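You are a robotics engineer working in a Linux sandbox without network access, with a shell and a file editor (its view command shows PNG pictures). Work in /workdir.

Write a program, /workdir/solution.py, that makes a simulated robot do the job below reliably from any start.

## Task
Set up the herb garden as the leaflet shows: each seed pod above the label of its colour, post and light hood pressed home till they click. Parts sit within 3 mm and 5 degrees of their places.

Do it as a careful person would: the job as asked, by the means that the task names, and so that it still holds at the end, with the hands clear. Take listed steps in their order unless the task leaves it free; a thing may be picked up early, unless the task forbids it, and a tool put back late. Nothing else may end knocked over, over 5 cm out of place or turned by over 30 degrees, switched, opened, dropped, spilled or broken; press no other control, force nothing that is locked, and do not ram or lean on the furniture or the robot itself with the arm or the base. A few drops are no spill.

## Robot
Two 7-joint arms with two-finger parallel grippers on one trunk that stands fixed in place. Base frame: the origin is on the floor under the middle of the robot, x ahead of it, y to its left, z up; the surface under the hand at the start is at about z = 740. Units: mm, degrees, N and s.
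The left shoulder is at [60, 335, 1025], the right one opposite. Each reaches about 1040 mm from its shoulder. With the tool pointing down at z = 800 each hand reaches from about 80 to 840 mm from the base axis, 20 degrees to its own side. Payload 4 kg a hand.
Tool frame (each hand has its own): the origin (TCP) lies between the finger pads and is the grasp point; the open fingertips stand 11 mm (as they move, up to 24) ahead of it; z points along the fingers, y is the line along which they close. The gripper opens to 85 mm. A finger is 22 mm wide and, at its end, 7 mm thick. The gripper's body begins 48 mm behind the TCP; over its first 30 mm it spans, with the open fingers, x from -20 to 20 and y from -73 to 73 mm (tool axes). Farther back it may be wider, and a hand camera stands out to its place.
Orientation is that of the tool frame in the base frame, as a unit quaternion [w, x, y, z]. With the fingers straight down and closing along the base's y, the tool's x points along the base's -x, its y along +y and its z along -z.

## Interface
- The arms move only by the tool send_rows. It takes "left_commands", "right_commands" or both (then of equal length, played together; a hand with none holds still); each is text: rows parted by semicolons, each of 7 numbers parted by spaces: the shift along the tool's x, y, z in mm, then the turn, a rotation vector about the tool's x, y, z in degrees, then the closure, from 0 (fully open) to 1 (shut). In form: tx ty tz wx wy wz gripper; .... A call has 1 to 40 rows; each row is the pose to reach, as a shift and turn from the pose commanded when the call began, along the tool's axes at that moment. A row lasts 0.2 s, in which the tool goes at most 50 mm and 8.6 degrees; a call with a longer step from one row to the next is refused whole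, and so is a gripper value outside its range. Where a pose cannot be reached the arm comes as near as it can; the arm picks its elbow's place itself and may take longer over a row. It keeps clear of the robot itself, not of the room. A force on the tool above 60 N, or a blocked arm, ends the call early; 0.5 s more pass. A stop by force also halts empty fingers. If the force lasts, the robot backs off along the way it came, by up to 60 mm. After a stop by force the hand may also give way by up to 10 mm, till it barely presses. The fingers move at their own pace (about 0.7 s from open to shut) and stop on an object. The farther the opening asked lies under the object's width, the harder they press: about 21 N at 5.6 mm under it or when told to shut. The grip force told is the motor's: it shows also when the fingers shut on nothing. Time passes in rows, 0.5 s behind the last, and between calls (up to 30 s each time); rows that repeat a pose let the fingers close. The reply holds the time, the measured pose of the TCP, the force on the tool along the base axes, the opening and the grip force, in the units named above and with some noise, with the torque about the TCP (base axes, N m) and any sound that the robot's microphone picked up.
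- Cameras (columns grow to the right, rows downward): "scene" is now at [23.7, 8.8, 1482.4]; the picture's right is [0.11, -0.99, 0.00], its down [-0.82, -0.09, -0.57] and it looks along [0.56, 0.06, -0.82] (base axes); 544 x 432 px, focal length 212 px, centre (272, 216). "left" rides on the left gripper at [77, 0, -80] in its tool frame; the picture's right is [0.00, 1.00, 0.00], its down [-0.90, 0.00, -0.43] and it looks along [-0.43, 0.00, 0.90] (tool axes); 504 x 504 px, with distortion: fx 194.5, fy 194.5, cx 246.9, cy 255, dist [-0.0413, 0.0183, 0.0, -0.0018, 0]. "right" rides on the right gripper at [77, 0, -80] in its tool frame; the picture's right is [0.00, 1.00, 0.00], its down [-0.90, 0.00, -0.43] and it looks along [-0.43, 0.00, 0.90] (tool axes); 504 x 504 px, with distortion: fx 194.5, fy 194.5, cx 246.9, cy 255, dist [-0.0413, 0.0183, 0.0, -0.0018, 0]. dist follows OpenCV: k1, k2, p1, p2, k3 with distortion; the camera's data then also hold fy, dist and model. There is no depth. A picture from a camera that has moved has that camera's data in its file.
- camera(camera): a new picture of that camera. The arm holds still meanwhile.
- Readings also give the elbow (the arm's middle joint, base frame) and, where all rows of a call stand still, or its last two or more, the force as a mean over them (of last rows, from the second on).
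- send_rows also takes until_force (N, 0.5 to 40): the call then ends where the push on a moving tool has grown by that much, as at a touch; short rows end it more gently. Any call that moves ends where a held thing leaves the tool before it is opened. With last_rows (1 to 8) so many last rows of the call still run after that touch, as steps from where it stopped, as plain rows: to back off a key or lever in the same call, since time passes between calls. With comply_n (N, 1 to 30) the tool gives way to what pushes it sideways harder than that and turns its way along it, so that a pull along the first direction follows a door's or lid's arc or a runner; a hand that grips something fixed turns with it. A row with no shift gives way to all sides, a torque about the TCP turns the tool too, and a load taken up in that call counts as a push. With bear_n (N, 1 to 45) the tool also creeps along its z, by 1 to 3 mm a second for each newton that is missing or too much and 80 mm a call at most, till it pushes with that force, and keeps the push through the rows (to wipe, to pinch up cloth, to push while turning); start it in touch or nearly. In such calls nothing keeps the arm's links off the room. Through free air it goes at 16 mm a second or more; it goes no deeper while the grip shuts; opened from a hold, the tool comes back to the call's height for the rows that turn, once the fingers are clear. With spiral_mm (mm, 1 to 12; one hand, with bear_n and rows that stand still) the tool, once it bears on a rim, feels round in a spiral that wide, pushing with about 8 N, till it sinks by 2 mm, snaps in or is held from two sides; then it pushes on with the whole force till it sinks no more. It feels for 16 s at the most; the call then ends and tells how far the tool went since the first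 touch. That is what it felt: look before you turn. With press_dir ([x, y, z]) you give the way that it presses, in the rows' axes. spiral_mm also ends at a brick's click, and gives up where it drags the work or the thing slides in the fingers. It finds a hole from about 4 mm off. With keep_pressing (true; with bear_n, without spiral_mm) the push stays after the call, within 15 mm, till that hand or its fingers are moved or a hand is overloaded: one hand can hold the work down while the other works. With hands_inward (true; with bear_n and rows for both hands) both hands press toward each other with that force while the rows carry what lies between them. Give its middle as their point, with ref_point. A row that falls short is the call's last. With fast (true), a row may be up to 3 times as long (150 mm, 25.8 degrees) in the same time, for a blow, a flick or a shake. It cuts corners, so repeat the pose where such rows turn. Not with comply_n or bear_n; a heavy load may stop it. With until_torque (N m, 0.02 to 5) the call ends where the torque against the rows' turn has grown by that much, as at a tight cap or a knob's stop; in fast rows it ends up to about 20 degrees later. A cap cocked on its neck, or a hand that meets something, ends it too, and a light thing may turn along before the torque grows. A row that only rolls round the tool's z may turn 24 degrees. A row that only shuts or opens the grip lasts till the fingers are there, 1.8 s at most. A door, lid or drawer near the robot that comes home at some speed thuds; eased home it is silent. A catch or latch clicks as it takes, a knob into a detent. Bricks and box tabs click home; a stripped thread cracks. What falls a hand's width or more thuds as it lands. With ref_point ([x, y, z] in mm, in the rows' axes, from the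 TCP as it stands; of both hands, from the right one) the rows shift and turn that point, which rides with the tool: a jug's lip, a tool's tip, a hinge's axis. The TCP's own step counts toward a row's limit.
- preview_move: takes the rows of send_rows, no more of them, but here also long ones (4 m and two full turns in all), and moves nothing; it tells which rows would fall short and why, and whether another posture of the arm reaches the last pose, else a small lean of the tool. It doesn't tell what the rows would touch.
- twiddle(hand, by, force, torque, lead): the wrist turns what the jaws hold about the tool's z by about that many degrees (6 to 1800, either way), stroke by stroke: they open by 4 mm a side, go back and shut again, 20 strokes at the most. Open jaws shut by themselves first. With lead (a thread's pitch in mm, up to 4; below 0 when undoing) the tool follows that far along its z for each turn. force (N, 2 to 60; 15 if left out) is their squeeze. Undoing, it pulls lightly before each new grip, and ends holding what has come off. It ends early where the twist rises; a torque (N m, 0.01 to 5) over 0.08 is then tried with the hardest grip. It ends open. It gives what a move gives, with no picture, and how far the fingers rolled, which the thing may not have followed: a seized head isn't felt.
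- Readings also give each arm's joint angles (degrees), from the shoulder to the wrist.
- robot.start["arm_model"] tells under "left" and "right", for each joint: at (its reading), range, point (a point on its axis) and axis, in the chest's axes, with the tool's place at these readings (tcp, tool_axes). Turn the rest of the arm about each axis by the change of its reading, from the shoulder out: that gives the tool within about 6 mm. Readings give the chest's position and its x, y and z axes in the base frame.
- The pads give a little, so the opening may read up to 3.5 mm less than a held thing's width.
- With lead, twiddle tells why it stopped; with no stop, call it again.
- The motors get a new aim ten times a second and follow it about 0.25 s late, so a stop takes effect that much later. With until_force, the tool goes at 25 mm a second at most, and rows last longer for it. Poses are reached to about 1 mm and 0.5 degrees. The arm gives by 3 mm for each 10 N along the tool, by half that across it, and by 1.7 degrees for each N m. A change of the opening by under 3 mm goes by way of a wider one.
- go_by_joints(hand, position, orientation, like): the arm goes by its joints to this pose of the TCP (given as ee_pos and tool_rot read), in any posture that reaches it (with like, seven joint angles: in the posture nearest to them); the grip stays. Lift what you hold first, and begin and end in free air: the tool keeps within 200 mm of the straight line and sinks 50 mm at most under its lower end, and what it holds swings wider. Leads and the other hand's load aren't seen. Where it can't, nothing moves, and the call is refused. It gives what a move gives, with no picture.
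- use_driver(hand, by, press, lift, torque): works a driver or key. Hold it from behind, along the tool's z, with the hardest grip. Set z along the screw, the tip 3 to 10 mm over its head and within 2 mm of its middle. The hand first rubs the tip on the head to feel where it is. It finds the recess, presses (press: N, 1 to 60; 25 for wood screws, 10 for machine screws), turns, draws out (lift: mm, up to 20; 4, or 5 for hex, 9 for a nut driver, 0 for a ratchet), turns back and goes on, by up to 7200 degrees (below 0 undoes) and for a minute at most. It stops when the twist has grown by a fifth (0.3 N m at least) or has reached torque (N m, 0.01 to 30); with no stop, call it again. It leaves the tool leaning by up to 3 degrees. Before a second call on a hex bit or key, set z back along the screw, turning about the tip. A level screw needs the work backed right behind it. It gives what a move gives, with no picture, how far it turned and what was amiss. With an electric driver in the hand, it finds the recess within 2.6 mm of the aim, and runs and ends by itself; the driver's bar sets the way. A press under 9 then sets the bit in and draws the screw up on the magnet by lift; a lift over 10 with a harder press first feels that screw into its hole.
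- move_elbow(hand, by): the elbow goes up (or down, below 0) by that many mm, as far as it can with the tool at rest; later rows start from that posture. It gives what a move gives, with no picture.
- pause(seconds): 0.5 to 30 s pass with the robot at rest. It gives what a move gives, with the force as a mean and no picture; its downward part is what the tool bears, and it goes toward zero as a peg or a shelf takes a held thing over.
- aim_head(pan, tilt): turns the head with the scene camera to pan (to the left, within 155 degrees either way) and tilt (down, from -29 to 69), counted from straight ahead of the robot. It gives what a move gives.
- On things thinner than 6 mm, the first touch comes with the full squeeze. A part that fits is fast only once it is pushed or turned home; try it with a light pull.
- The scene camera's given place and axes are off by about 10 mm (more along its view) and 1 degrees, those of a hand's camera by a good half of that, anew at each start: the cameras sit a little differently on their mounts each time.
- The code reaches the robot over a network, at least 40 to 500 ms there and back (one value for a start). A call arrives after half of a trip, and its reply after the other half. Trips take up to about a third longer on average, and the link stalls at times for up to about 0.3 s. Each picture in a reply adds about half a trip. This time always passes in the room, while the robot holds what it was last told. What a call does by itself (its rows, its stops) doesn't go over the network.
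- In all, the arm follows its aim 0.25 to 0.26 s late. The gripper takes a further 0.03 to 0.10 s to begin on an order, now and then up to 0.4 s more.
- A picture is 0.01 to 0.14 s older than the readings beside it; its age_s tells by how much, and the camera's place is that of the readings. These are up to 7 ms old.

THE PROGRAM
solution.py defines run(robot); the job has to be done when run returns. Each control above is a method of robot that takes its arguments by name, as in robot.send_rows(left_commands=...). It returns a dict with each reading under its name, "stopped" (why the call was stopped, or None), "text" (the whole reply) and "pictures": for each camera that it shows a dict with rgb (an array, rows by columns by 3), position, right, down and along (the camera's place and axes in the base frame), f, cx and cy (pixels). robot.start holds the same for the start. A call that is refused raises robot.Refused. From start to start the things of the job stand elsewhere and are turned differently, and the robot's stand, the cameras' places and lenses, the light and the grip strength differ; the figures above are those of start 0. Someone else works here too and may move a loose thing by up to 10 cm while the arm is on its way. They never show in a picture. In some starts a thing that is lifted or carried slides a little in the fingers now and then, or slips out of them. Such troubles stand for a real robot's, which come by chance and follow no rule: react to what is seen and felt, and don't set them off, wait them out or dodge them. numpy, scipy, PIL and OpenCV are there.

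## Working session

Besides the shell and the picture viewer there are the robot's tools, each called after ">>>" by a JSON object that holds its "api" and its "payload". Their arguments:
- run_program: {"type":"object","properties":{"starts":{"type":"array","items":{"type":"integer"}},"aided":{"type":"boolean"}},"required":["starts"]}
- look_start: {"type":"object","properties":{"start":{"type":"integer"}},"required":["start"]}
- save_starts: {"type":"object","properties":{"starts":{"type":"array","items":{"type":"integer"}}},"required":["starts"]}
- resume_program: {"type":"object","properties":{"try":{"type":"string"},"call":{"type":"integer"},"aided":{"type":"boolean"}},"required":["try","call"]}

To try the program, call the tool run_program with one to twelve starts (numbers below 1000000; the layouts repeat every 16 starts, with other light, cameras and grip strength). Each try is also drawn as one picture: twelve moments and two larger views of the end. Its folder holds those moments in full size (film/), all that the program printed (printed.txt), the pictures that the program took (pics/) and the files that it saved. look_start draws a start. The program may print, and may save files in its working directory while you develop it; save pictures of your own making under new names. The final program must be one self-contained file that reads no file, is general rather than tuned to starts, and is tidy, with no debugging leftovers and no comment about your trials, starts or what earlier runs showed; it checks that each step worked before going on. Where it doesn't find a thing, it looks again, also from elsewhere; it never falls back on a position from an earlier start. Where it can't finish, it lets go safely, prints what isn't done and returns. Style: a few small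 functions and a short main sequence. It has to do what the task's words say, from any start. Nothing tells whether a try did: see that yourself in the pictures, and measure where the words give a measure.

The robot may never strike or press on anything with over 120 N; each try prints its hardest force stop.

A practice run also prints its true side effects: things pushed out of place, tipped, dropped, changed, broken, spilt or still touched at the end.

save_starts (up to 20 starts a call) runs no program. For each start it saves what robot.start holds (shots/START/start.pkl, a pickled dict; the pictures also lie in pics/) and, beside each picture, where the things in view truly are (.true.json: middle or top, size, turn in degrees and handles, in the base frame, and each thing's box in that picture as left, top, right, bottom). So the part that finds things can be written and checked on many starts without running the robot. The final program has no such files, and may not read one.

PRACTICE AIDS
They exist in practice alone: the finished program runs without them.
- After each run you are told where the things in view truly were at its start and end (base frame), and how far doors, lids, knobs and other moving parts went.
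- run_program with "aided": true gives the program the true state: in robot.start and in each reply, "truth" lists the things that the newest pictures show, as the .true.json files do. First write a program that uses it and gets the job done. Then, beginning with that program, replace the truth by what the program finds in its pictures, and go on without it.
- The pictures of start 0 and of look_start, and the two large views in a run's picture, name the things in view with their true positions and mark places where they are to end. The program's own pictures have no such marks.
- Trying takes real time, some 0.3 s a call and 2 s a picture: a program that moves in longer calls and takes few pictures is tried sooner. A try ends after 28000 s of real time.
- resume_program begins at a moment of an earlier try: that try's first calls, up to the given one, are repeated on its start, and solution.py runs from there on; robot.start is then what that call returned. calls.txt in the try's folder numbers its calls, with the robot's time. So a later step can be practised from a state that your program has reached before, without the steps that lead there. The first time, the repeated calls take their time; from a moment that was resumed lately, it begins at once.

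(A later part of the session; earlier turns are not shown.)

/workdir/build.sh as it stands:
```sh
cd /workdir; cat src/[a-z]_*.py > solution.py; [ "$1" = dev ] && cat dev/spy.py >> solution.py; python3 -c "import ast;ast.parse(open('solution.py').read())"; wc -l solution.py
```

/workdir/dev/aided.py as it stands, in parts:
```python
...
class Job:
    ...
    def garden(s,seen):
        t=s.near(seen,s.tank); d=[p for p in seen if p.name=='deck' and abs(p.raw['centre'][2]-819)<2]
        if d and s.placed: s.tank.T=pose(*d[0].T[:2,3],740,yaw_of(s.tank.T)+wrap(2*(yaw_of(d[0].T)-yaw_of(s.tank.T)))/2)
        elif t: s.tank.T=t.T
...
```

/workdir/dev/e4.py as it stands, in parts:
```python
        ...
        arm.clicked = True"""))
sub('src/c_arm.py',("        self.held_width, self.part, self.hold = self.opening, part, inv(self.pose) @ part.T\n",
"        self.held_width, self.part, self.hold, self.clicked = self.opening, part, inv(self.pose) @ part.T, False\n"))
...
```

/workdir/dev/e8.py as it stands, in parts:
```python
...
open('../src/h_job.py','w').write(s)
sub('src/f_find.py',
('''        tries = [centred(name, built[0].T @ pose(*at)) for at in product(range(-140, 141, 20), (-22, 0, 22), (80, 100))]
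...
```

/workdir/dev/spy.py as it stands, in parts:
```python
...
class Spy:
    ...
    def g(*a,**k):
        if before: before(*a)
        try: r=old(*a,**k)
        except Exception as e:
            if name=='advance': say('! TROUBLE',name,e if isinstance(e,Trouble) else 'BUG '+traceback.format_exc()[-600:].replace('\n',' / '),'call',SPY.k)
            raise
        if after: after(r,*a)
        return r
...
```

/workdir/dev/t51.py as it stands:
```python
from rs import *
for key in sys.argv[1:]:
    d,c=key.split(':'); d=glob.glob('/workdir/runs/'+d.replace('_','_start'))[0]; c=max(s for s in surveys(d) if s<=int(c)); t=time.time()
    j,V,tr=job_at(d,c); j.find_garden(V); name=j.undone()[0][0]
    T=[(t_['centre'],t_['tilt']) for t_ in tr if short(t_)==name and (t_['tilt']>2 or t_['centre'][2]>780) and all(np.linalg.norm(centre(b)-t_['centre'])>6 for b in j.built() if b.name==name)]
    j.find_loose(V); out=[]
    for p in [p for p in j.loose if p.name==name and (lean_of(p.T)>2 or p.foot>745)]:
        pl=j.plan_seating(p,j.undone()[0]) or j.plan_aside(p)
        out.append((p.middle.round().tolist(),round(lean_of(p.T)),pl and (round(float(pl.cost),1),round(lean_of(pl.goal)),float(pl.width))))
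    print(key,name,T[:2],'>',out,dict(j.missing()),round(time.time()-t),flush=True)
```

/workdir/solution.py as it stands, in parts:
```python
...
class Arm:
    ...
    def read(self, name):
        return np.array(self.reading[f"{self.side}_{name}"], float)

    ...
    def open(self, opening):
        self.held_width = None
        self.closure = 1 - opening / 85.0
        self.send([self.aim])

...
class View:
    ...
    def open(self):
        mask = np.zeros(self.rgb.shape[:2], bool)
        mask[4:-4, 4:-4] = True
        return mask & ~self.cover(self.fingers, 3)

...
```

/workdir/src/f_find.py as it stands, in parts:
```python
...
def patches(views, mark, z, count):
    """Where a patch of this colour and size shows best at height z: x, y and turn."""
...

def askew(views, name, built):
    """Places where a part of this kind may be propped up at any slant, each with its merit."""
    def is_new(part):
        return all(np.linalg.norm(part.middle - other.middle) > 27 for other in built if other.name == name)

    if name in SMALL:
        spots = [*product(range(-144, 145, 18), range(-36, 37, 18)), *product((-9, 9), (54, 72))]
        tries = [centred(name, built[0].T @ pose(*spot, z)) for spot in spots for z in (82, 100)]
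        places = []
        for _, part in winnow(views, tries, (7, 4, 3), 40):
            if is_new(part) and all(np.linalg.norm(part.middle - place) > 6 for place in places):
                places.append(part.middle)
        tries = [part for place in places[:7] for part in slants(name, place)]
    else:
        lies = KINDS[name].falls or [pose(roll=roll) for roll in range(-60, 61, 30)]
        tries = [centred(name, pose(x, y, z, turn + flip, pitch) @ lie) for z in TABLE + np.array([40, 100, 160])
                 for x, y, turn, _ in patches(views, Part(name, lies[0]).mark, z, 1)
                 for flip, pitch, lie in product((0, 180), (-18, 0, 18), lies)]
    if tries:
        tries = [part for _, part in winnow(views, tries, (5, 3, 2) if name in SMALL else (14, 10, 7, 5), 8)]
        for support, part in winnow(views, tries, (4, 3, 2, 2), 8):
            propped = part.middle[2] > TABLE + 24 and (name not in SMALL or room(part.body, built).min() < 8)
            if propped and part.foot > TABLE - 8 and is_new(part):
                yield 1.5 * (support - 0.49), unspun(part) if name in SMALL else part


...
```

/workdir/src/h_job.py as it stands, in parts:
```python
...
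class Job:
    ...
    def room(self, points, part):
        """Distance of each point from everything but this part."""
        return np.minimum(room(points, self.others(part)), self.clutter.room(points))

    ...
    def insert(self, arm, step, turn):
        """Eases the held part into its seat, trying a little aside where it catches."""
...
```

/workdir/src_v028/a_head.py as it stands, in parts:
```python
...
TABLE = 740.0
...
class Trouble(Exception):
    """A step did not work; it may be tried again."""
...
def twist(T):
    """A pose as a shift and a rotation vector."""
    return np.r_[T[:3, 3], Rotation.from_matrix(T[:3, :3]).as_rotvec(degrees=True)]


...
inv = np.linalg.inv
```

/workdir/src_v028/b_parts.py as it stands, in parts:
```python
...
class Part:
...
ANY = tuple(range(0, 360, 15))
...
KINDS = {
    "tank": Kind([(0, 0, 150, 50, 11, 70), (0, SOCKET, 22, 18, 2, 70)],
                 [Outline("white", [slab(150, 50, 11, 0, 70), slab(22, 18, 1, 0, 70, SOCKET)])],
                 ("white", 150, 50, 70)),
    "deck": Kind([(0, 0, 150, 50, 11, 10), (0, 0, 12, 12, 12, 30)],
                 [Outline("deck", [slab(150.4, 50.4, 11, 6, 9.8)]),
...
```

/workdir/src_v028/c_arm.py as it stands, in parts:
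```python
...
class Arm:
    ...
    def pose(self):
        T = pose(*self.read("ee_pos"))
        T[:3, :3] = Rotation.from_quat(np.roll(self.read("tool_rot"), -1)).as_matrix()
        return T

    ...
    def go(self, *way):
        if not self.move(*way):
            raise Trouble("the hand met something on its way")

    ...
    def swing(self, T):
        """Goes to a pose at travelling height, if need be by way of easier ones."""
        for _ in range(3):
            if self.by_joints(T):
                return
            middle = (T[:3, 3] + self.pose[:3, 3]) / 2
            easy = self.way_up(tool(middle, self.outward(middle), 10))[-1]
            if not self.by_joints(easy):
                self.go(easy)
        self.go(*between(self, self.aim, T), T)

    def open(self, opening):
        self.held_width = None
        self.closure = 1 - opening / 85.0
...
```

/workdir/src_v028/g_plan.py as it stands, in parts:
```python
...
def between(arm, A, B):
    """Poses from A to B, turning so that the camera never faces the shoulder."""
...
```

View /workdir/dev/a.png

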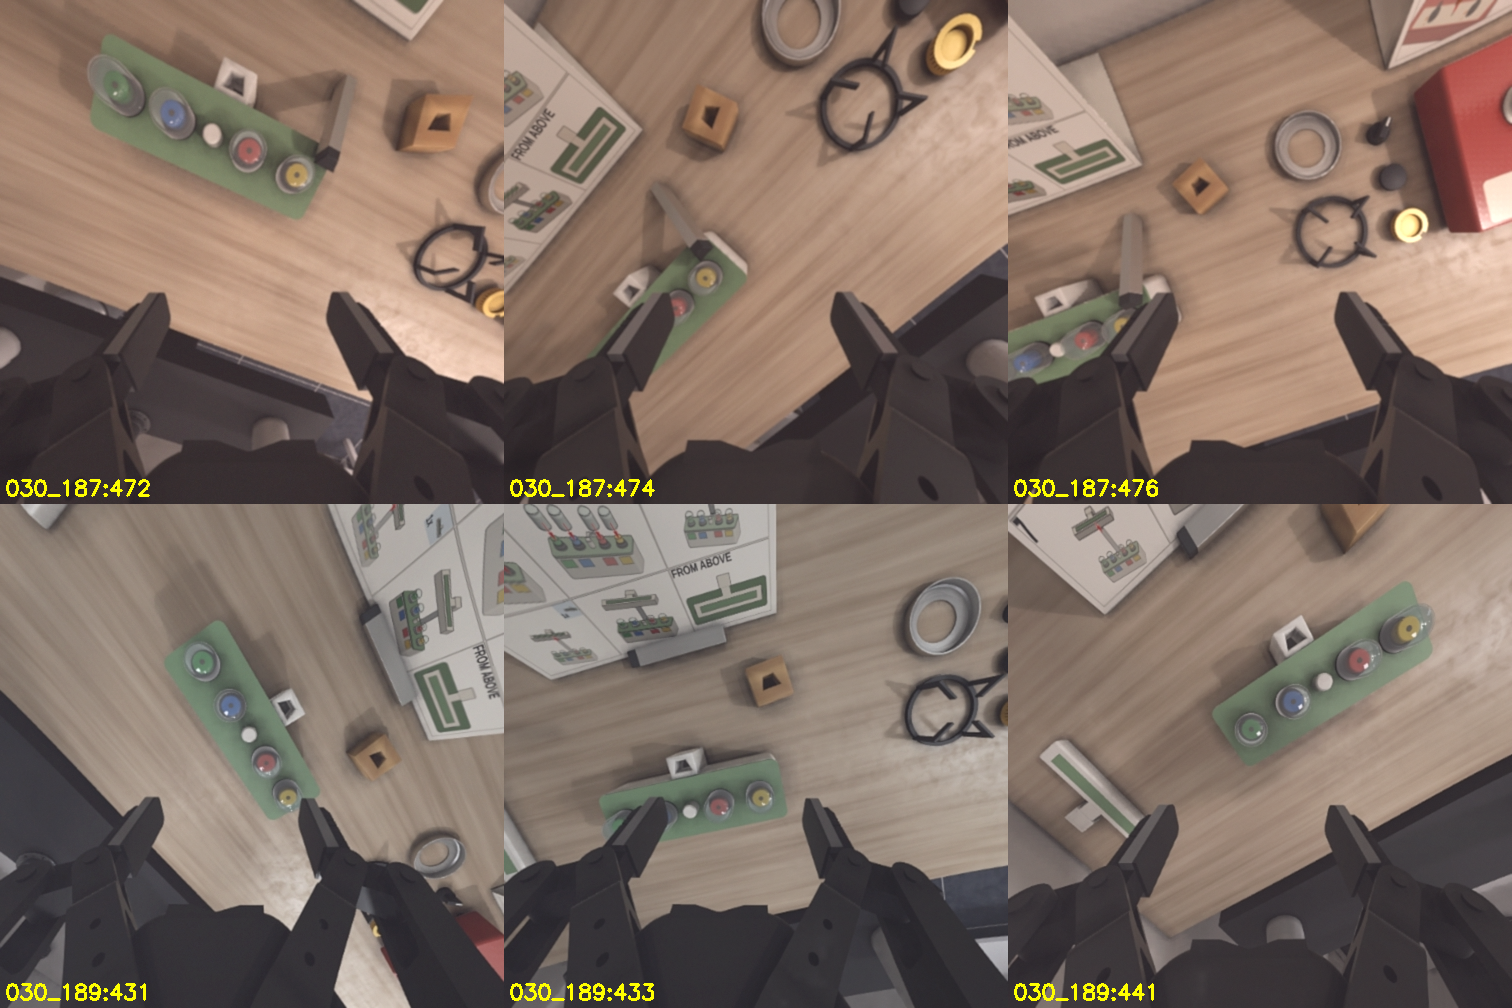

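```bash
cd /workdir; python3 - <<'E'
import sys; sys.path.insert(0,'/workdir/dev'); from ed import sub
sub('src/f_find.py',
("""def askew(views, name, built):
""","""def leaning_posts(views, built):
    \"\"\"Posts with their foot on the table and their cap at a dark patch near the garden.\"\"\"
    return [Part("post", pose(x, y, TABLE + z, yaw, -np.degrees(np.arcsin(z / 165))) @ lie @ pose(z=-161))
            for z in (75, 100, 125) for x, y, *_ in patches(views, KINDS["post"].mark, TABLE + z, 8)
            if room([[x, y, TABLE + z]], built)[0] < 55 for yaw in ANY for lie in KINDS["post"].falls[:2]]


def askew(views, name, built):
"""),
("""                 for flip, pitch, lie in product((0, 180), (-18, 0, 18), lies)]
""","""                 for flip, pitch, lie in product((0, 180), (-18, 0, 18), lies)]
        tries += leaning_posts(views, built) if name == "post" else []
"""))
sub('src/c_arm.py',
("""        self.go(*between(self, self.aim, T), T)
""","""        self.go(*between(self, self.aim, T), T)
        if np.linalg.norm(twist(inv(self.pose) @ T)) > 8:
            raise Trouble("the arm does not get there")
"""))
E
cd dev; (python3 rs.py 030_187 488 post > o1.txt &  python3 t51.py 030_187:521 030_187:546 030_187:572 > o2.txt; wait); cat o1.txt o2.txt
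```

```text
   post 0.46 [ 701.3 -106.1  795. ] 54
   post 0.45 [ 701.4 -106.1  795. ] 54
   post 0.45 [ 701.4 -106.1  795. ] 54
   post 0.44 [ 701.3 -106.1  795. ] 54
   post 0.26 [860.5 -74.2 750.4] 89
64 [('post', [701.0, -105.0, 795.0], -89.0, 55)]
030_187:521 post [([701.0, -105.0, 795.0], 55)] > [([701.0, -106.0, 795.0], 55, (1.3, 0, 23.0))] {} 78
030_187:546 post [([701.0, -105.0, 795.0], 55)] > [([701.0, -106.0, 795.0], 55, (1.3, 0, 23.0))] {} 67
030_187:572 post [([701.0, -105.0, 795.0], 55)] > [([701.0, -106.0, 795.0], 55, (1.3, 0, 23.0))] {} 56
```

```bash
cd /workdir; sh build.sh; awk 'length>120{print FILENAME": "FNR}' solution.py; python3 -m pyflakes solution.py 2>&1 | head; python3 - <<'E'
import ast,re
s=open('/workdir/solution.py').read(); t=ast.parse(s)
names=[n.name for n in ast.walk(t) if isinstance(n,(ast.FunctionDef,ast.ClassDef))]+[x.id for n in t.body if isinstance(n,ast.Assign) for tg in n.targets for x in ast.walk(tg) if isinstance(x,ast.Name)]+[a.asname or a.name for n in t.body if isinstance(n,(ast.Import,ast.ImportFrom)) for a in n.names]
print('used once:',[n for n in names if len(re.findall(r'\b'+n+r'\b',s))<2])
print('longest:',sorted(((n.end_lineno-n.lineno+1,n.name) for n in ast.walk(t) if isinstance(n,ast.FunctionDef)),reverse=True)[:5])
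E
grep -nE "open\(['\"]|pickle|truth|SPY|DROP|print\(" solution.py; cp solution.py sol_v031.py
```

```text
1377 solution.py
python3.13: No module named pyflakes
used once: ['run']
longest: [(37, 'fit'), (28, 'find_edges'), (26, 'silhouette'), (25, 'pick'), (25, 'askew')]
1376:        print("Not done:", ", ".join(name for name, *_ in job.undone()))
1377:        print("Because", job.doubt or "the tries for this step are used up")
```

>>> {"api": "run_program", "payload": {"starts": [200,201,202,203,204,205,206,207,208,209,210,211]}}

```text
start 200: the program ran to its end; ended at 628 s after 318 calls; force stops 0; side effects: none; picture: runs/031_start200/film.png
truly, at the start (base frame, mm): herb garden tank middle [512.0, 18.0, 775.0], turned 172.0 degrees; planting deck middle [768.0, -24.0, 755.0], turned -86.0 degrees; net pot middle [531.0, 260.0, 759.0], turned 173.0 degrees; green seed pod middle [725.0, 307.0, 763.0], turned 18.0 degrees; sprouting dome middle [549.0, -363.0, 758.0], turned 135.0 degrees; net pot middle [579.0, 195.0, 759.0], turned 153.0 degrees; blue seed pod middle [796.0, 165.0, 763.0], turned -81.0 degrees; sprouting dome middle [810.0, -273.0, 758.0], turned 2.0 degrees; net pot middle [660.0, 193.0, 759.0], turned -173.0 degrees; red seed pod middle [781.0, 312.0, 763.0], turned -47.0 degrees; sprouting dome middle [508.0, -137.0, 758.0], turned -168.0 degrees; net pot middle [662.0, 325.0, 759.0], turned 83.0 degrees; yellow seed pod middle [424.0, 258.0, 763.0], turned 123.0 degrees; sprouting dome middle [591.0, -180.0, 758.0], turned 48.0 degrees; lamp post middle [684.0, -262.0, 831.0], turned -65.0 degrees; grow light hood middle [685.0, 476.0, 752.0], turned 167.0 degrees
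truly, at the end (base frame, mm): herb garden tank middle [513.0, 18.0, 775.0], turned 172.0 degrees; planting deck middle [516.0, 35.0, 819.0], turned -8.0 degrees; net pot middle [469.0, 42.0, 806.0], turned 162.0 degrees; green seed pod middle [625.0, 19.0, 814.0], turned 10.0 degrees; sprouting dome middle [469.0, 42.0, 836.0], turned 140.0 degrees; net pot middle [626.0, 19.0, 806.0], turned 154.0 degrees; blue seed pod middle [563.0, 29.0, 814.0], turned -87.0 degrees; sprouting dome middle [405.0, 51.0, 836.0], turned 9.0 degrees; net pot middle [562.0, 28.0, 806.0], turned 178.0 degrees; red seed pod middle [469.0, 41.0, 814.0], turned -50.0 degrees; sprouting dome middle [626.0, 19.0, 836.0], turned -161.0 degrees; net pot middle [405.0, 52.0, 806.0], turned 66.0 degrees; yellow seed pod middle [405.0, 51.0, 814.0], turned 115.0 degrees; sprouting dome middle [562.0, 28.0, 836.0], turned 55.0 degrees; lamp post middle [505.0, -31.0, 855.0], turned 172.0 degrees; grow light hood middle [511.0, 6.0, 936.0], turned 171.0 degrees

start 201: the program ran to its end; ended at 809 s after 342 calls; force stops 0; side effects: none; picture: runs/031_start201/film.png
truly, at the start (base frame, mm): herb garden tank middle [566.0, 0.0, 775.0], turned -90.0 degrees; planting deck middle [717.0, 26.0, 755.0], turned 87.0 degrees; net pot middle [741.0, 285.0, 759.0], turned 115.0 degrees; green seed pod middle [544.0, 239.0, 763.0], turned -69.0 degrees; sprouting dome middle [713.0, -204.0, 758.0], turned 148.0 degrees; net pot middle [668.0, 301.0, 759.0], turned -115.0 degrees; blue seed pod middle [802.0, 241.0, 763.0], turned 41.0 degrees; sprouting dome middle [497.0, -261.0, 758.0], turned -29.0 degrees; net pot middle [426.0, 204.0, 759.0], turned 100.0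 degrees; red seed pod middle [400.0, 273.0, 763.0], turned -79.0 degrees; sprouting dome middle [359.0, -17.0, 758.0], turned 128.0 degrees; net pot middle [386.0, 367.0, 759.0], turned 16.0 degrees; yellow seed pod middle [659.0, 230.0, 763.0], turned -163.0 degrees; sprouting dome middle [686.0, -317.0, 758.0], turned -143.0 degrees; lamp post middle [579.0, -313.0, 831.0], turned -89.0 degrees; grow light hood middle [643.0, 446.0, 752.0], turned -20.0 degrees
truly, at the end (base frame, mm): herb garden tank middle [567.0, 0.0, 775.0], turned -90.0 degrees; planting deck middle [550.0, 0.0, 819.0], turned 90.0 degrees; net pot middle [550.0, -47.0, 806.0], turned 107.0 degrees; green seed pod middle [549.0, 112.0, 814.0], turned -85.0 degrees; sprouting dome middle [549.0, 47.0, 836.0], turned 146.0 degrees; net pot middle [549.0, 47.0, 806.0], turned -114.0 degrees; blue seed pod middle [549.0, 47.0, 814.0], turned -5.0 degrees; sprouting dome middle [550.0, -48.0, 836.0], turned -6.0 degrees; net pot middle [549.0, 112.0, 806.0], turned 104.0 degrees; red seed pod middle [549.0, -47.0, 814.0], turned -109.0 degrees; sprouting dome middle [549.0, 112.0, 836.0], turned 118.0 degrees; net pot middle [549.0, -113.0, 806.0], turned 35.0 degrees; yellow seed pod middle [549.0, -112.0, 814.0], turned 167.0 degrees; sprouting dome middle [548.0, -113.0, 836.0], turned -116.0 degrees; lamp post middle [617.0, 0.0, 855.0], turned -90.0 degrees; grow light hood middle [580.0, 0.0, 936.0], turned -90.0 degrees

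start 202: the program ran to its end; ended at 616 s after 302 calls; force stops 0; side effects: none; picture: runs/031_start202/film.png
truly, at the start (base frame, mm): herb garden tank middle [486.0, 14.0, 775.0], turned -132.0 degrees; planting deck middle [711.0, 10.0, 755.0], turned -91.0 degrees; net pot middle [509.0, 252.0, 759.0], turned 101.0 degrees; green seed pod middle [649.0, 210.0, 763.0], turned 26.0 degrees; sprouting dome middle [718.0, -305.0, 758.0], turned 60.0 degrees; net pot middle [359.0, 276.0, 759.0], turned -38.0 degrees; blue seed pod middle [386.0, 212.0, 763.0], turned 44.0 degrees; sprouting dome middle [564.0, -249.0, 758.0], turned -72.0 degrees; net pot middle [725.0, 224.0, 759.0], turned -176.0 degrees; red seed pod middle [665.0, 279.0, 763.0], turned -164.0 degrees; sprouting dome middle [452.0, -227.0, 758.0], turned 126.0 degrees; net pot middle [572.0, 210.0, 759.0], turned 167.0 degrees; yellow seed pod middle [805.0, 358.0, 763.0], turned -174.0 degrees; sprouting dome middle [568.0, -365.0, 758.0], turned 14.0 degrees; lamp post middle [686.0, -215.0, 831.0], turned -66.0 degrees; grow light hood middle [571.0, 452.0, 752.0], turned 48.0 degrees
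truly, at the end (base frame, mm): herb garden tank middle [488.0, 14.0, 775.0], turned -132.0 degrees; planting deck middle [475.0, 26.0, 819.0], turned -132.0 degrees; net pot middle [507.0, 60.0, 806.0], turned 114.0 degrees; green seed pod middle [550.0, 109.0, 814.0], turned 46.0 degrees; sprouting dome middle [400.0, -56.0, 836.0], turned 50.0 degrees; net pot middle [443.0, -9.0, 806.0], turned -40.0 degrees; blue seed pod middle [506.0, 60.0, 814.0], turned 63.0 degrees; sprouting dome middle [506.0, 61.0, 836.0], turned -69.0 degrees; net pot middle [400.0, -57.0, 806.0], turned 158.0 degrees; red seed pod middle [443.0, -8.0, 814.0], turned -160.0 degrees; sprouting dome middle [550.0, 109.0, 836.0], turned 96.0 degrees; net pot middle [550.0, 109.0, 806.0], turned -163.0 degrees; yellow seed pod middle [400.0, -57.0, 814.0], turned 99.0 degrees; sprouting dome middle [442.0, -9.0, 836.0], turned 14.0 degrees; lamp post middle [525.0, -20.0, 855.0], turned -132.0 degrees; grow light hood middle [497.0, 5.0, 936.0], turned -132.0 degrees

start 203: the program ran to its end; ended at 595 s after 295 calls; force stops 0; side effects: none; picture: runs/031_start203/film.png
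truly, at the start (base frame, mm): herb garden tank middle [625.0, 33.0, 775.0], turned -89.0 degrees; planting deck middle [765.0, 26.0, 755.0], turned -89.0 degrees; net pot middle [446.0, 174.0, 759.0], turned -94.0 degrees; green seed pod middle [869.0, 386.0, 763.0], turned 136.0 degrees; sprouting dome middle [688.0, -218.0, 758.0], turned 102.0 degrees; net pot middle [617.0, 339.0, 759.0], turned -66.0 degrees; blue seed pod middle [771.0, 351.0, 763.0], turned -90.0 degrees; sprouting dome middle [480.0, -120.0, 758.0], turned -41.0 degrees; net pot middle [769.0, 291.0, 759.0], turned 87.0 degrees; red seed pod middle [397.0, 395.0, 763.0], turned 34.0 degrees; sprouting dome middle [465.0, 1.0, 758.0], turned 134.0 degrees; net pot middle [461.0, 80.0, 759.0], turned 109.0 degrees; yellow seed pod middle [504.0, 305.0, 763.0], turned -106.0 degrees; sprouting dome middle [392.0, -259.0, 758.0], turned 102.0 degrees; lamp post middle [770.0, -246.0, 831.0], turned -69.0 degrees; grow light hood middle [558.0, 542.0, 752.0], turned -14.0 degrees
truly, at the end (base frame, mm): herb garden tank middle [644.0, 37.0, 775.0], turned -90.0 degrees; planting deck middle [626.0, 38.0, 819.0], turned -90.0 degrees; net pot middle [625.0, 85.0, 806.0], turned -105.0 degrees; green seed pod middle [625.0, 150.0, 814.0], turned 86.0 degrees; sprouting dome middle [625.0, -10.0, 836.0], turned 142.0 degrees; net pot middle [626.0, -74.0, 806.0], turned -100.0 degrees; blue seed pod middle [625.0, 86.0, 814.0], turned -137.0 degrees; sprouting dome middle [625.0, 84.0, 836.0], turned -68.0 degrees; net pot middle [626.0, -10.0, 806.0], turned 46.0 degrees; red seed pod middle [626.0, -11.0, 814.0], turned 63.0 degrees; sprouting dome middle [625.0, 151.0, 836.0], turned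 126.0 degrees; net pot middle [625.0, 150.0, 806.0], turned 108.0 degrees; yellow seed pod middle [626.0, -74.0, 814.0], turned -103.0 degrees; sprouting dome middle [626.0, -73.0, 836.0], turned 127.0 degrees; lamp post middle [694.0, 37.0, 855.0], turned -90.0 degrees; grow light hood middle [656.0, 37.0, 936.0], turned -90.0 degrees

start 204: the program ran to its end; ended at 597 s after 303 calls; force stops 0; side effects: none; picture: runs/031_start204/film.png
truly, at the start (base frame, mm): herb garden tank middle [628.0, 36.0, 775.0], turned -87.0 degrees; planting deck middle [773.0, 50.0, 755.0], turned -90.0 degrees; net pot middle [437.0, 200.0, 759.0], turned -167.0 degrees; green seed pod middle [569.0, 350.0, 763.0], turned -176.0 degrees; sprouting dome middle [563.0, -187.0, 758.0], turned 24.0 degrees; net pot middle [503.0, 288.0, 759.0], turned 33.0 degrees; blue seed pod middle [742.0, 236.0, 763.0], turned 13.0 degrees; sprouting dome middle [409.0, -217.0, 758.0], turned 62.0 degrees; net pot middle [622.0, 246.0, 759.0], turned 81.0 degrees; red seed pod middle [496.0, 181.0, 763.0], turned -145.0 degrees; sprouting dome middle [467.0, 117.0, 758.0], turned 106.0 degrees; net pot middle [684.0, 250.0, 759.0], turned 94.0 degrees; yellow seed pod middle [792.0, 439.0, 763.0], turned 179.0 degrees; sprouting dome middle [483.0, 9.0, 758.0], turned -25.0 degrees; lamp post middle [777.0, -192.0, 831.0], turned -91.0 degrees; grow light hood middle [517.0, 518.0, 752.0], turned 6.0 degrees
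truly, at the end (base frame, mm): herb garden tank middle [628.0, 36.0, 775.0], turned -87.0 degrees; planting deck middle [610.0, 35.0, 819.0], turned -87.0 degrees; net pot middle [611.0, -12.0, 806.0], turned -164.0 degrees; green seed pod middle [603.0, 147.0, 814.0], turned 152.0 degrees; sprouting dome middle [611.0, -11.0, 836.0], turned 59.0 degrees; net pot middle [615.0, -76.0, 806.0], turned 28.0 degrees; blue seed pod middle [606.0, 82.0, 814.0], turned -25.0 degrees; sprouting dome middle [615.0, -76.0, 836.0], turned 78.0 degrees; net pot middle [603.0, 147.0, 806.0], turned 58.0 degrees; red seed pod middle [611.0, -12.0, 814.0], turned 133.0 degrees; sprouting dome middle [607.0, 83.0, 836.0], turned 88.0 degrees; net pot middle [606.0, 82.0, 806.0], turned 30.0 degrees; yellow seed pod middle [615.0, -76.0, 814.0], turned 134.0 degrees; sprouting dome middle [604.0, 148.0, 836.0], turned -41.0 degrees; lamp post middle [677.0, 39.0, 855.0], turned -88.0 degrees; grow light hood middle [640.0, 37.0, 936.0], turned -87.0 degrees

start 205: the program ran to its end; ended at 530 s after 272 calls; force stops 0; side effects: none; picture: runs/031_start205/film.png
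truly, at the start (base frame, mm): herb garden tank middle [548.0, -8.0, 775.0], turned -92.0 degrees; planting deck middle [713.0, 43.0, 755.0], turned 84.0 degrees; net pot middle [390.0, 23.0, 759.0], turned 3.0 degrees; green seed pod middle [797.0, 236.0, 763.0], turned 140.0 degrees; sprouting dome middle [411.0, -276.0, 758.0], turned -105.0 degrees; net pot middle [429.0, 345.0, 759.0], turned -84.0 degrees; blue seed pod middle [674.0, 359.0, 763.0], turned -56.0 degrees; sprouting dome middle [387.0, -127.0, 758.0], turned -31.0 degrees; net pot middle [417.0, 128.0, 759.0], turned -104.0 degrees; red seed pod middle [347.0, 78.0, 763.0], turned -161.0 degrees; sprouting dome middle [774.0, -338.0, 758.0], turned 11.0 degrees; net pot middle [579.0, 226.0, 759.0], turned -158.0 degrees; yellow seed pod middle [498.0, 258.0, 763.0], turned -28.0 degrees; sprouting dome middle [603.0, -255.0, 758.0], turned 146.0 degrees; lamp post middle [695.0, -180.0, 831.0], turned -84.0 degrees; grow light hood middle [573.0, 453.0, 752.0], turned 2.0 degrees
truly, at the end (base frame, mm): herb garden tank middle [546.0, -8.0, 775.0], turned -92.0 degrees; planting deck middle [528.0, -8.0, 819.0], turned 88.0 degrees; net pot middle [530.0, 103.0, 806.0], turned 1.0 degrees; green seed pod middle [530.0, 103.0, 814.0], turned 92.0 degrees; sprouting dome middle [526.0, -55.0, 836.0], turned -90.0 degrees; net pot middle [525.0, -120.0, 806.0], turned -75.0 degrees; blue seed pod middle [530.0, 39.0, 814.0], turned -55.0 degrees; sprouting dome middle [530.0, 103.0, 836.0], turned -34.0 degrees; net pot middle [529.0, 39.0, 806.0], turned -117.0 degrees; red seed pod middle [526.0, -56.0, 814.0], turned -163.0 degrees; sprouting dome middle [525.0, -120.0, 836.0], turned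 68.0 degrees; net pot middle [526.0, -55.0, 806.0], turned -166.0 degrees; yellow seed pod middle [524.0, -119.0, 814.0], turned -28.0 degrees; sprouting dome middle [529.0, 38.0, 836.0], turned 131.0 degrees; lamp post middle [596.0, -9.0, 855.0], turned -91.0 degrees; grow light hood middle [559.0, -9.0, 936.0], turned -91.0 degrees

start 206: the program ran to its end; ended at 534 s after 269 calls; force stops 0; side effects: none; picture: runs/031_start206/film.png
truly, at the start (base frame, mm): herb garden tank middle [564.0, 83.0, 775.0], turned -89.0 degrees; planting deck middle [716.0, 65.0, 755.0], turned -92.0 degrees; net pot middle [768.0, 344.0, 759.0], turned 112.0 degrees; green seed pod middle [434.0, 175.0, 763.0], turned 132.0 degrees; sprouting dome middle [455.0, -305.0, 758.0], turned -62.0 degrees; net pot middle [368.0, 218.0, 759.0], turned 114.0 degrees; blue seed pod middle [834.0, 392.0, 763.0], turned 175.0 degrees; sprouting dome middle [365.0, -4.0, 758.0], turned 125.0 degrees; net pot middle [548.0, 317.0, 759.0], turned 57.0 degrees; red seed pod middle [680.0, 314.0, 763.0], turned -153.0 degrees; sprouting dome middle [634.0, -161.0, 758.0], turned 21.0 degrees; net pot middle [434.0, 93.0, 759.0], turned -120.0 degrees; yellow seed pod middle [849.0, 309.0, 763.0], turned 135.0 degrees; sprouting dome middle [757.0, -213.0, 758.0], turned -57.0 degrees; lamp post middle [659.0, -258.0, 831.0], turned -118.0 degrees; grow light hood middle [595.0, 494.0, 752.0], turned -153.0 degrees
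truly, at the end (base frame, mm): herb garden tank middle [564.0, 86.0, 775.0], turned -90.0 degrees; planting deck middle [545.0, 87.0, 819.0], turned -90.0 degrees; net pot middle [545.0, -24.0, 806.0], turned 70.0 degrees; green seed pod middle [544.0, 198.0, 814.0], turned 87.0 degrees; sprouting dome middle [546.0, -25.0, 836.0], turned -34.0 degrees; net pot middle [545.0, 133.0, 806.0], turned 100.0 degrees; blue seed pod middle [545.0, 134.0, 814.0], turned 114.0 degrees; sprouting dome middle [544.0, 199.0, 836.0], turned 124.0 degrees; net pot middle [545.0, 40.0, 806.0], turned 30.0 degrees; red seed pod middle [545.0, 41.0, 814.0], turned 177.0 degrees; sprouting dome middle [545.0, 134.0, 836.0], turned 101.0 degrees; net pot middle [544.0, 199.0, 806.0], turned -146.0 degrees; yellow seed pod middle [546.0, -24.0, 814.0], turned -122.0 degrees; sprouting dome middle [545.0, 40.0, 836.0], turned 1.0 degrees; lamp post middle [613.0, 87.0, 855.0], turned -90.0 degrees; grow light hood middle [576.0, 87.0, 936.0], turned -90.0 degrees

start 207: the program ran to its end; ended at 541 s after 269 calls; force stops 0; side effects: none; picture: runs/031_start207/film.png
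truly, at the start (base frame, mm): herb garden tank middle [476.0, -108.0, 775.0], turned 21.0 degrees; planting deck middle [714.0, 58.0, 755.0], turned -90.0 degrees; net pot middle [368.0, 115.0, 759.0], turned 105.0 degrees; green seed pod middle [695.0, 242.0, 763.0], turned -88.0 degrees; sprouting dome middle [532.0, -367.0, 758.0], turned 179.0 degrees; net pot middle [418.0, 239.0, 759.0], turned -159.0 degrees; blue seed pod middle [351.0, 176.0, 763.0], turned 78.0 degrees; sprouting dome middle [383.0, -387.0, 758.0], turned -159.0 degrees; net pot middle [610.0, 168.0, 759.0], turned -67.0 degrees; red seed pod middle [546.0, 213.0, 763.0], turned -98.0 degrees; sprouting dome middle [436.0, -302.0, 758.0], turned 99.0 degrees; net pot middle [832.0, 314.0, 759.0], turned -16.0 degrees; yellow seed pod middle [701.0, 334.0, 763.0], turned 171.0 degrees; sprouting dome middle [701.0, -362.0, 758.0], turned -176.0 degrees; lamp post middle [702.0, -239.0, 831.0], turned -85.0 degrees; grow light hood middle [528.0, 453.0, 752.0], turned 52.0 degrees
truly, at the end (base frame, mm): herb garden tank middle [476.0, -108.0, 775.0], turned 20.0 degrees; planting deck middle [483.0, -124.0, 819.0], turned -160.0 degrees; net pot middle [377.0, -163.0, 806.0], turned 84.0 degrees; green seed pod middle [378.0, -162.0, 814.0], turned -98.0 degrees; sprouting dome middle [438.0, -141.0, 836.0], turned 168.0 degrees; net pot middle [527.0, -107.0, 806.0], turned -174.0 degrees; blue seed pod middle [439.0, -141.0, 814.0], turned 84.0 degrees; sprouting dome middle [527.0, -108.0, 836.0], turned -153.0 degrees; net pot middle [438.0, -141.0, 806.0], turned -57.0 degrees; sprouting dome middle [377.0, -163.0, 836.0], turned 103.0 degrees; sprouting dome middle [587.0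, -86.0, 836.0], turned -156.0 degrees; lamp post middle [459.0, -61.0, 855.0], turned 20.0 degrees; grow light hood middle [472.0, -96.0, 936.0], turned 21.0 degrees; pan support middle [568.0, -485.0, 765.0], turned 80.0 degrees; large burner crown middle [533.0, -615.0, 750.0], turned -55.0 degrees

start 208: the program ran to its end; ended at 660 s after 300 calls; force stops 0; side effects: none; picture: runs/031_start208/film.png
truly, at the start (base frame, mm): herb garden tank middle [566.0, 18.0, 775.0], turned -83.0 degrees; planting deck middle [723.0, 0.0, 755.0], turned -90.0 degrees; net pot middle [606.0, 248.0, 759.0], turned 130.0 degrees; green seed pod middle [716.0, 293.0, 763.0], turned -85.0 degrees; sprouting dome middle [366.0, -112.0, 758.0], turned 14.0 degrees; net pot middle [358.0, 116.0, 759.0], turned 19.0 degrees; blue seed pod middle [757.0, 237.0, 763.0], turned -105.0 degrees; sprouting dome middle [594.0, -346.0, 758.0], turned -40.0 degrees; net pot middle [411.0, 230.0, 759.0], turned -99.0 degrees; red seed pod middle [661.0, 321.0, 763.0], turned 111.0 degrees; sprouting dome middle [445.0, -265.0, 758.0], turned 16.0 degrees; net pot middle [432.0, 62.0, 759.0], turned -163.0 degrees; yellow seed pod middle [486.0, 230.0, 763.0], turned -112.0 degrees; sprouting dome middle [818.0, -247.0, 758.0], turned -49.0 degrees; lamp post middle [662.0, -238.0, 831.0], turned -112.0 degrees; grow light hood middle [623.0, 449.0, 752.0], turned 16.0 degrees
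truly, at the end (base frame, mm): herb garden tank middle [567.0, 18.0, 775.0], turned -83.0 degrees; planting deck middle [549.0, 16.0, 819.0], turned -83.0 degrees; net pot middle [554.0, -32.0, 806.0], turned 115.0 degrees; green seed pod middle [535.0, 126.0, 814.0], turned -109.0 degrees; sprouting dome middle [535.0, 126.0, 836.0], turned 21.0 degrees; net pot middle [543.0, 61.0, 806.0], turned 14.0 degrees; blue seed pod middle [543.0, 61.0, 814.0], turned -154.0 degrees; sprouting dome middle [554.0, -32.0, 836.0], turned -1.0 degrees; net pot middle [562.0, -95.0, 806.0], turned -122.0 degrees; red seed pod middle [554.0, -32.0, 814.0], turned 91.0 degrees; sprouting dome middle [543.0, 61.0, 836.0], turned 40.0 degrees; net pot middle [535.0, 126.0, 806.0], turned -166.0 degrees; yellow seed pod middle [563.0, -95.0, 814.0], turned -87.0 degrees; sprouting dome middle [563.0, -94.0, 836.0], turned 2.0 degrees; lamp post middle [616.0, 24.0, 855.0], turned -83.0 degrees; grow light hood middle [579.0, 20.0, 936.0], turned -83.0 degrees

start 209: the program ran to its end; ended at 711 s after 343 calls; force stops 0; side effects: none; picture: runs/031_start209/film.png
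truly, at the start (base frame, mm): herb garden tank middle [466.0, 40.0, 775.0], turned -1.0 degrees; planting deck middle [773.0, 50.0, 755.0], turned -90.0 degrees; net pot middle [837.0, 417.0, 759.0], turned -178.0 degrees; green seed pod middle [952.0, 389.0, 763.0], turned 78.0 degrees; sprouting dome middle [616.0, -79.0, 758.0], turned 171.0 degrees; net pot middle [640.0, 274.0, 759.0], turned 63.0 degrees; blue seed pod middle [589.0, 156.0, 763.0], turned -5.0 degrees; sprouting dome middle [399.0, -220.0, 758.0], turned -71.0 degrees; net pot middle [487.0, 258.0, 759.0], turned 88.0 degrees; red seed pod middle [742.0, 326.0, 763.0], turned 162.0 degrees; sprouting dome middle [515.0, -77.0, 758.0], turned -151.0 degrees; net pot middle [660.0, 378.0, 759.0], turned -80.0 degrees; yellow seed pod middle [661.0, 132.0, 763.0], turned -11.0 degrees; sprouting dome middle [567.0, -238.0, 758.0], turned 153.0 degrees; lamp post middle [688.0, -159.0, 831.0], turned -82.0 degrees; grow light hood middle [656.0, 491.0, 752.0], turned 5.0 degrees
truly, at the end (base frame, mm): herb garden tank middle [463.0, 39.0, 775.0], turned 0.0 degrees; planting deck middle [462.0, 21.0, 819.0], turned 180.0 degrees; green seed pod middle [350.0, 22.0, 814.0], turned -73.0 degrees; net pot middle [349.0, 21.0, 806.0], turned 87.0 degrees; sprouting dome middle [350.0, 22.0, 836.0], turned -93.0 degrees; lamp post middle [463.0, 89.0, 855.0], turned 0.0 degrees; grow light hood middle [463.0, 52.0, 936.0], turned -1.0 degrees; pan support middle [618.0, -435.0, 765.0], turned 80.0 degrees; large burner crown middle [583.0, -565.0, 750.0], turned -55.0 degrees

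start 210: the program ran to its end; ended at 666 s after 316 calls; force stops 0; side effects: none; picture: runs/031_start210/film.png
truly, at the start (base frame, mm): herb garden tank middle [403.0, -12.0, 775.0], turned -20.0 degrees; planting deck middle [723.0, 0.0, 755.0], turned -90.0 degrees; net pot middle [562.0, 155.0, 759.0], turned -65.0 degrees; green seed pod middle [622.0, 206.0, 763.0], turned -109.0 degrees; sprouting dome middle [719.0, -355.0, 758.0], turned 119.0 degrees; net pot middle [777.0, 295.0, 759.0], turned 70.0 degrees; blue seed pod middle [699.0, 212.0, 763.0], turned 135.0 degrees; sprouting dome middle [518.0, -172.0, 758.0], turned 11.0 degrees; net pot middle [415.0, 146.0, 759.0], turned -177.0 degrees; red seed pod middle [696.0, 267.0, 763.0], turned 74.0 degrees; sprouting dome middle [482.0, -287.0, 758.0], turned -50.0 degrees; net pot middle [579.0, 277.0, 759.0], turned -62.0 degrees; yellow seed pod middle [362.0, 266.0, 763.0], turned -53.0 degrees; sprouting dome middle [601.0, -300.0, 758.0], turned -72.0 degrees; lamp post middle [695.0, -203.0, 831.0], turned -97.0 degrees; grow light hood middle [562.0, 496.0, 752.0], turned 37.0 degrees
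truly, at the end (base frame, mm): herb garden tank middle [403.0, -13.0, 775.0], turned -20.0 degrees; planting deck middle [397.0, -30.0, 819.0], turned -20.0 degrees; net pot middle [353.0, -15.0, 806.0], turned -86.0 degrees; green seed pod middle [292.0, 9.0, 814.0], turned -116.0 degrees; net pot middle [501.0, -69.0, 806.0], turned 69.0 degrees; blue seed pod middle [354.0, -15.0, 814.0], turned 142.0 degrees; sprouting dome middle [293.0, 9.0, 836.0], turned 49.0 degrees; net pot middle [293.0, 8.0, 806.0], turned 176.0 degrees; sprouting dome middle [352.0, -15.0, 836.0], turned -52.0 degrees; net pot middle [441.0, -47.0, 806.0], turned -80.0 degrees; sprouting dome middle [441.0, -47.0, 836.0], turned -77.0 degrees; lamp post middle [421.0, 34.0, 855.0], turned -20.0 degrees; grow light hood middle [408.0, -1.0, 936.0], turned -20.0 degrees; pan support middle [568.0, -485.0, 765.0], turned 80.0 degrees; large burner crown middle [533.0, -615.0, 750.0], turned -55.0 degrees

start 211: the program ran to its end; ended at 717 s after 302 calls; force stops 0; side effects: none; picture: runs/031_start211/film.png
truly, at the start (base frame, mm): herb garden tank middle [416.0, 145.0, 775.0], turned 6.0 degrees; planting deck middle [661.0, -3.0, 755.0], turned -97.0 degrees; net pot middle [584.0, 363.0, 759.0], turned 156.0 degrees; green seed pod middle [744.0, 303.0, 763.0], turned 42.0 degrees; sprouting dome middle [774.0, -214.0, 758.0], turned -25.0 degrees; net pot middle [367.0, 352.0, 759.0], turned 152.0 degrees; blue seed pod middle [822.0, 355.0, 763.0], turned -115.0 degrees; sprouting dome middle [571.0, -201.0, 758.0], turned 172.0 degrees; net pot middle [429.0, 280.0, 759.0], turned 59.0 degrees; red seed pod middle [734.0, 413.0, 763.0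], turned -104.0 degrees; sprouting dome middle [533.0, 0.0, 758.0], turned 132.0 degrees; net pot middle [733.0, 226.0, 759.0], turned 159.0 degrees; yellow seed pod middle [556.0, 426.0, 763.0], turned 138.0 degrees; sprouting dome middle [500.0, -211.0, 758.0], turned -104.0 degrees; lamp post middle [693.0, -215.0, 831.0], turned -97.0 degrees; grow light hood middle [795.0, 549.0, 752.0], turned -23.0 degrees
truly, at the end (base frame, mm): herb garden tank middle [417.0, 145.0, 775.0], turned 6.0 degrees; planting deck middle [419.0, 126.0, 819.0], turned -174.0 degrees; net pot middle [466.0, 130.0, 806.0], turned 155.0 degrees; green seed pod middle [308.0, 114.0, 814.0], turned 100.0 degrees; net pot middle [373.0, 121.0, 806.0], turned 142.0 degrees; net pot middle [308.0, 115.0, 806.0], turned 73.0 degrees; sprouting dome middle [308.0, 115.0, 836.0], turned 136.0 degrees; net pot middle [530.0, 137.0, 806.0], turned 155.0 degrees; sprouting dome middle [372.0, 121.0, 836.0], turned -98.0 degrees; lamp post middle [412.0, 194.0, 855.0], turned 6.0 degrees; grow light hood middle [416.0, 157.0, 936.0], turned 6.0 degrees; pan support middle [568.0, -385.0, 765.0], turned 80.0 degrees; large burner crown middle [533.0, -515.0, 750.0], turned -55.0 degrees; small burner cover middle [623.0, -515.0, 747.0], turned 90.0 degrees
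```

```bash
cd /workdir; cmp solution.py sol_v031.py && echo same; cat dev/endpics.py; ls runs/031_start209 runs/031_start209/film; ls runs/031_start209/pics | grep png | tail -14 | tr '\n' ' '; tail -32 runs/031_start209/calls.txt | cut -c1-110; cat runs/031_*/printed.txt | head
```

```text
same
"""picture of the garden before the hood is fetched, per run; plus number of surveys"""
import sys,glob,json,cv2,numpy as np
ims=[]
for d in sys.argv[1:]:
    F=sorted(glob.glob(d+'/pics/*_[lr]*.png'),key=lambda f:int(f.split('/')[-1].split('_')[0]))
    im=cv2.imread(F[-9]); best=None
    for f in F[-13:-8]:
        m=cv2.imread(f).astype(float)+1; m/=np.median(m[:300].reshape(-1,3),0); g=((m[...,1]/m[...,2]>1.25)&(m[...,1]/m[...,0]>.95))
        edge=g[:,:3].sum()+g[:,-3:].sum()+g[:3].sum(); s=g.sum()/(1+edge/5)
        if best is None or s>best[0]: best=(s,f,g)
    im=cv2.imread(best[1]); im=np.clip(im*(135/np.median(im[:300])),0,255).astype(np.uint8)[:400]; cv2.putText(im,d[-3:],(5,25),0,.8,(0,255,255),2); ims.append(cv2.resize(im,(420,333),interpolation=cv2.INTER_AREA))
while len(ims)%3: ims.append(ims[0]*0)
cv2.imwrite('a.png',np.vstack([np.hstack(ims[i:i+3]) for i in range(0,len(ims),3)]))
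runs/031_start209:
calls.txt
film
film.png
pics
printed.txt
solution.py

runs/031_start209/film:
00_0s.png
01_30s.png
02_79s.png
03_108s.png
04_169s.png
05_209s.png
06_249s.png
07_313s.png
08_401s.png
09_499s.png
10_586s.png
11_711s.png
341_right.png 343_right.png 347_right.png 351_right.png 354_right.png 357_right.png 359_right.png 363_right.png 367_left.png 370_left.png 373_left.png 376_left.png 378_left.png 382_left.png 312 649.7 s send_rows
313 649.8 s camera
314 653.2 s send_rows
315 653.3 s camera
316 654.3 s send_rows
317 660.9 s send_rows
318 661.0 s camera
319 662.3 s send_rows
320 662.4 s camera
321 669.5 s send_rows
322 670.5 s send_rows
323 671.9 s send_rows
324 672.0 s camera
325 676.1 s go_by_joints
326 679.1 s go_by_joints
327 680.6 s send_rows
328 680.7 s camera
329 683.8 s go_by_joints
330 686.6 s send_rows
331 686.6 s camera
332 689.9 s send_rows
333 690.0 s camera
334 691.8 s send_rows
335 700.0 s send_rows
336 700.0 s camera
337 701.3 s send_rows
338 701.4 s camera
339 705.8 s send_rows
340 706.8 s send_rows
341 708.2 s send_rows
342 708.3 s camera
343 711.4 s go_by_joints
```

```bash
cd /workdir/dev; cat > endp2.py <<'E'
"""the last dome picture, the last post picture and the one before the hood, per run"""
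import sys,glob,cv2,numpy as np
rows=[]
for d in sys.argv[1:]:
    F=sorted(glob.glob(d+'/pics/*_[lr]*.png'),key=lambda f:int(f.split('/')[-1].split('_')[0])); S=[]
    for f in F[-20:-3]:
        m=cv2.imread(f).astype(float)+1; m/=np.median(m[:300].reshape(-1,3),0); g=((m[...,1]/m[...,2]>1.25)&(m[...,1]/m[...,0]>.95))
        S.append((g.sum(),f))
    r=[]
    for s,f in sorted(sorted(S)[-6:],key=lambda e:e[1])[-3:]:
        im=cv2.imread(f); im=np.clip(im*(135/np.median(im[:300])),0,255).astype(np.uint8)[:420]; cv2.putText(im,d[-3:]+' '+f.split('/')[-1][:3],(5,25),0,.8,(0,255,255),2); r.append(cv2.resize(im,(420,350),interpolation=cv2.INTER_AREA))
    rows.append(np.hstack(r))
cv2.imwrite('a.png',np.vstack(rows))
E
python3 endp2.py ../runs/031_start{207,209,210,211}
```

```text
(no output)
```

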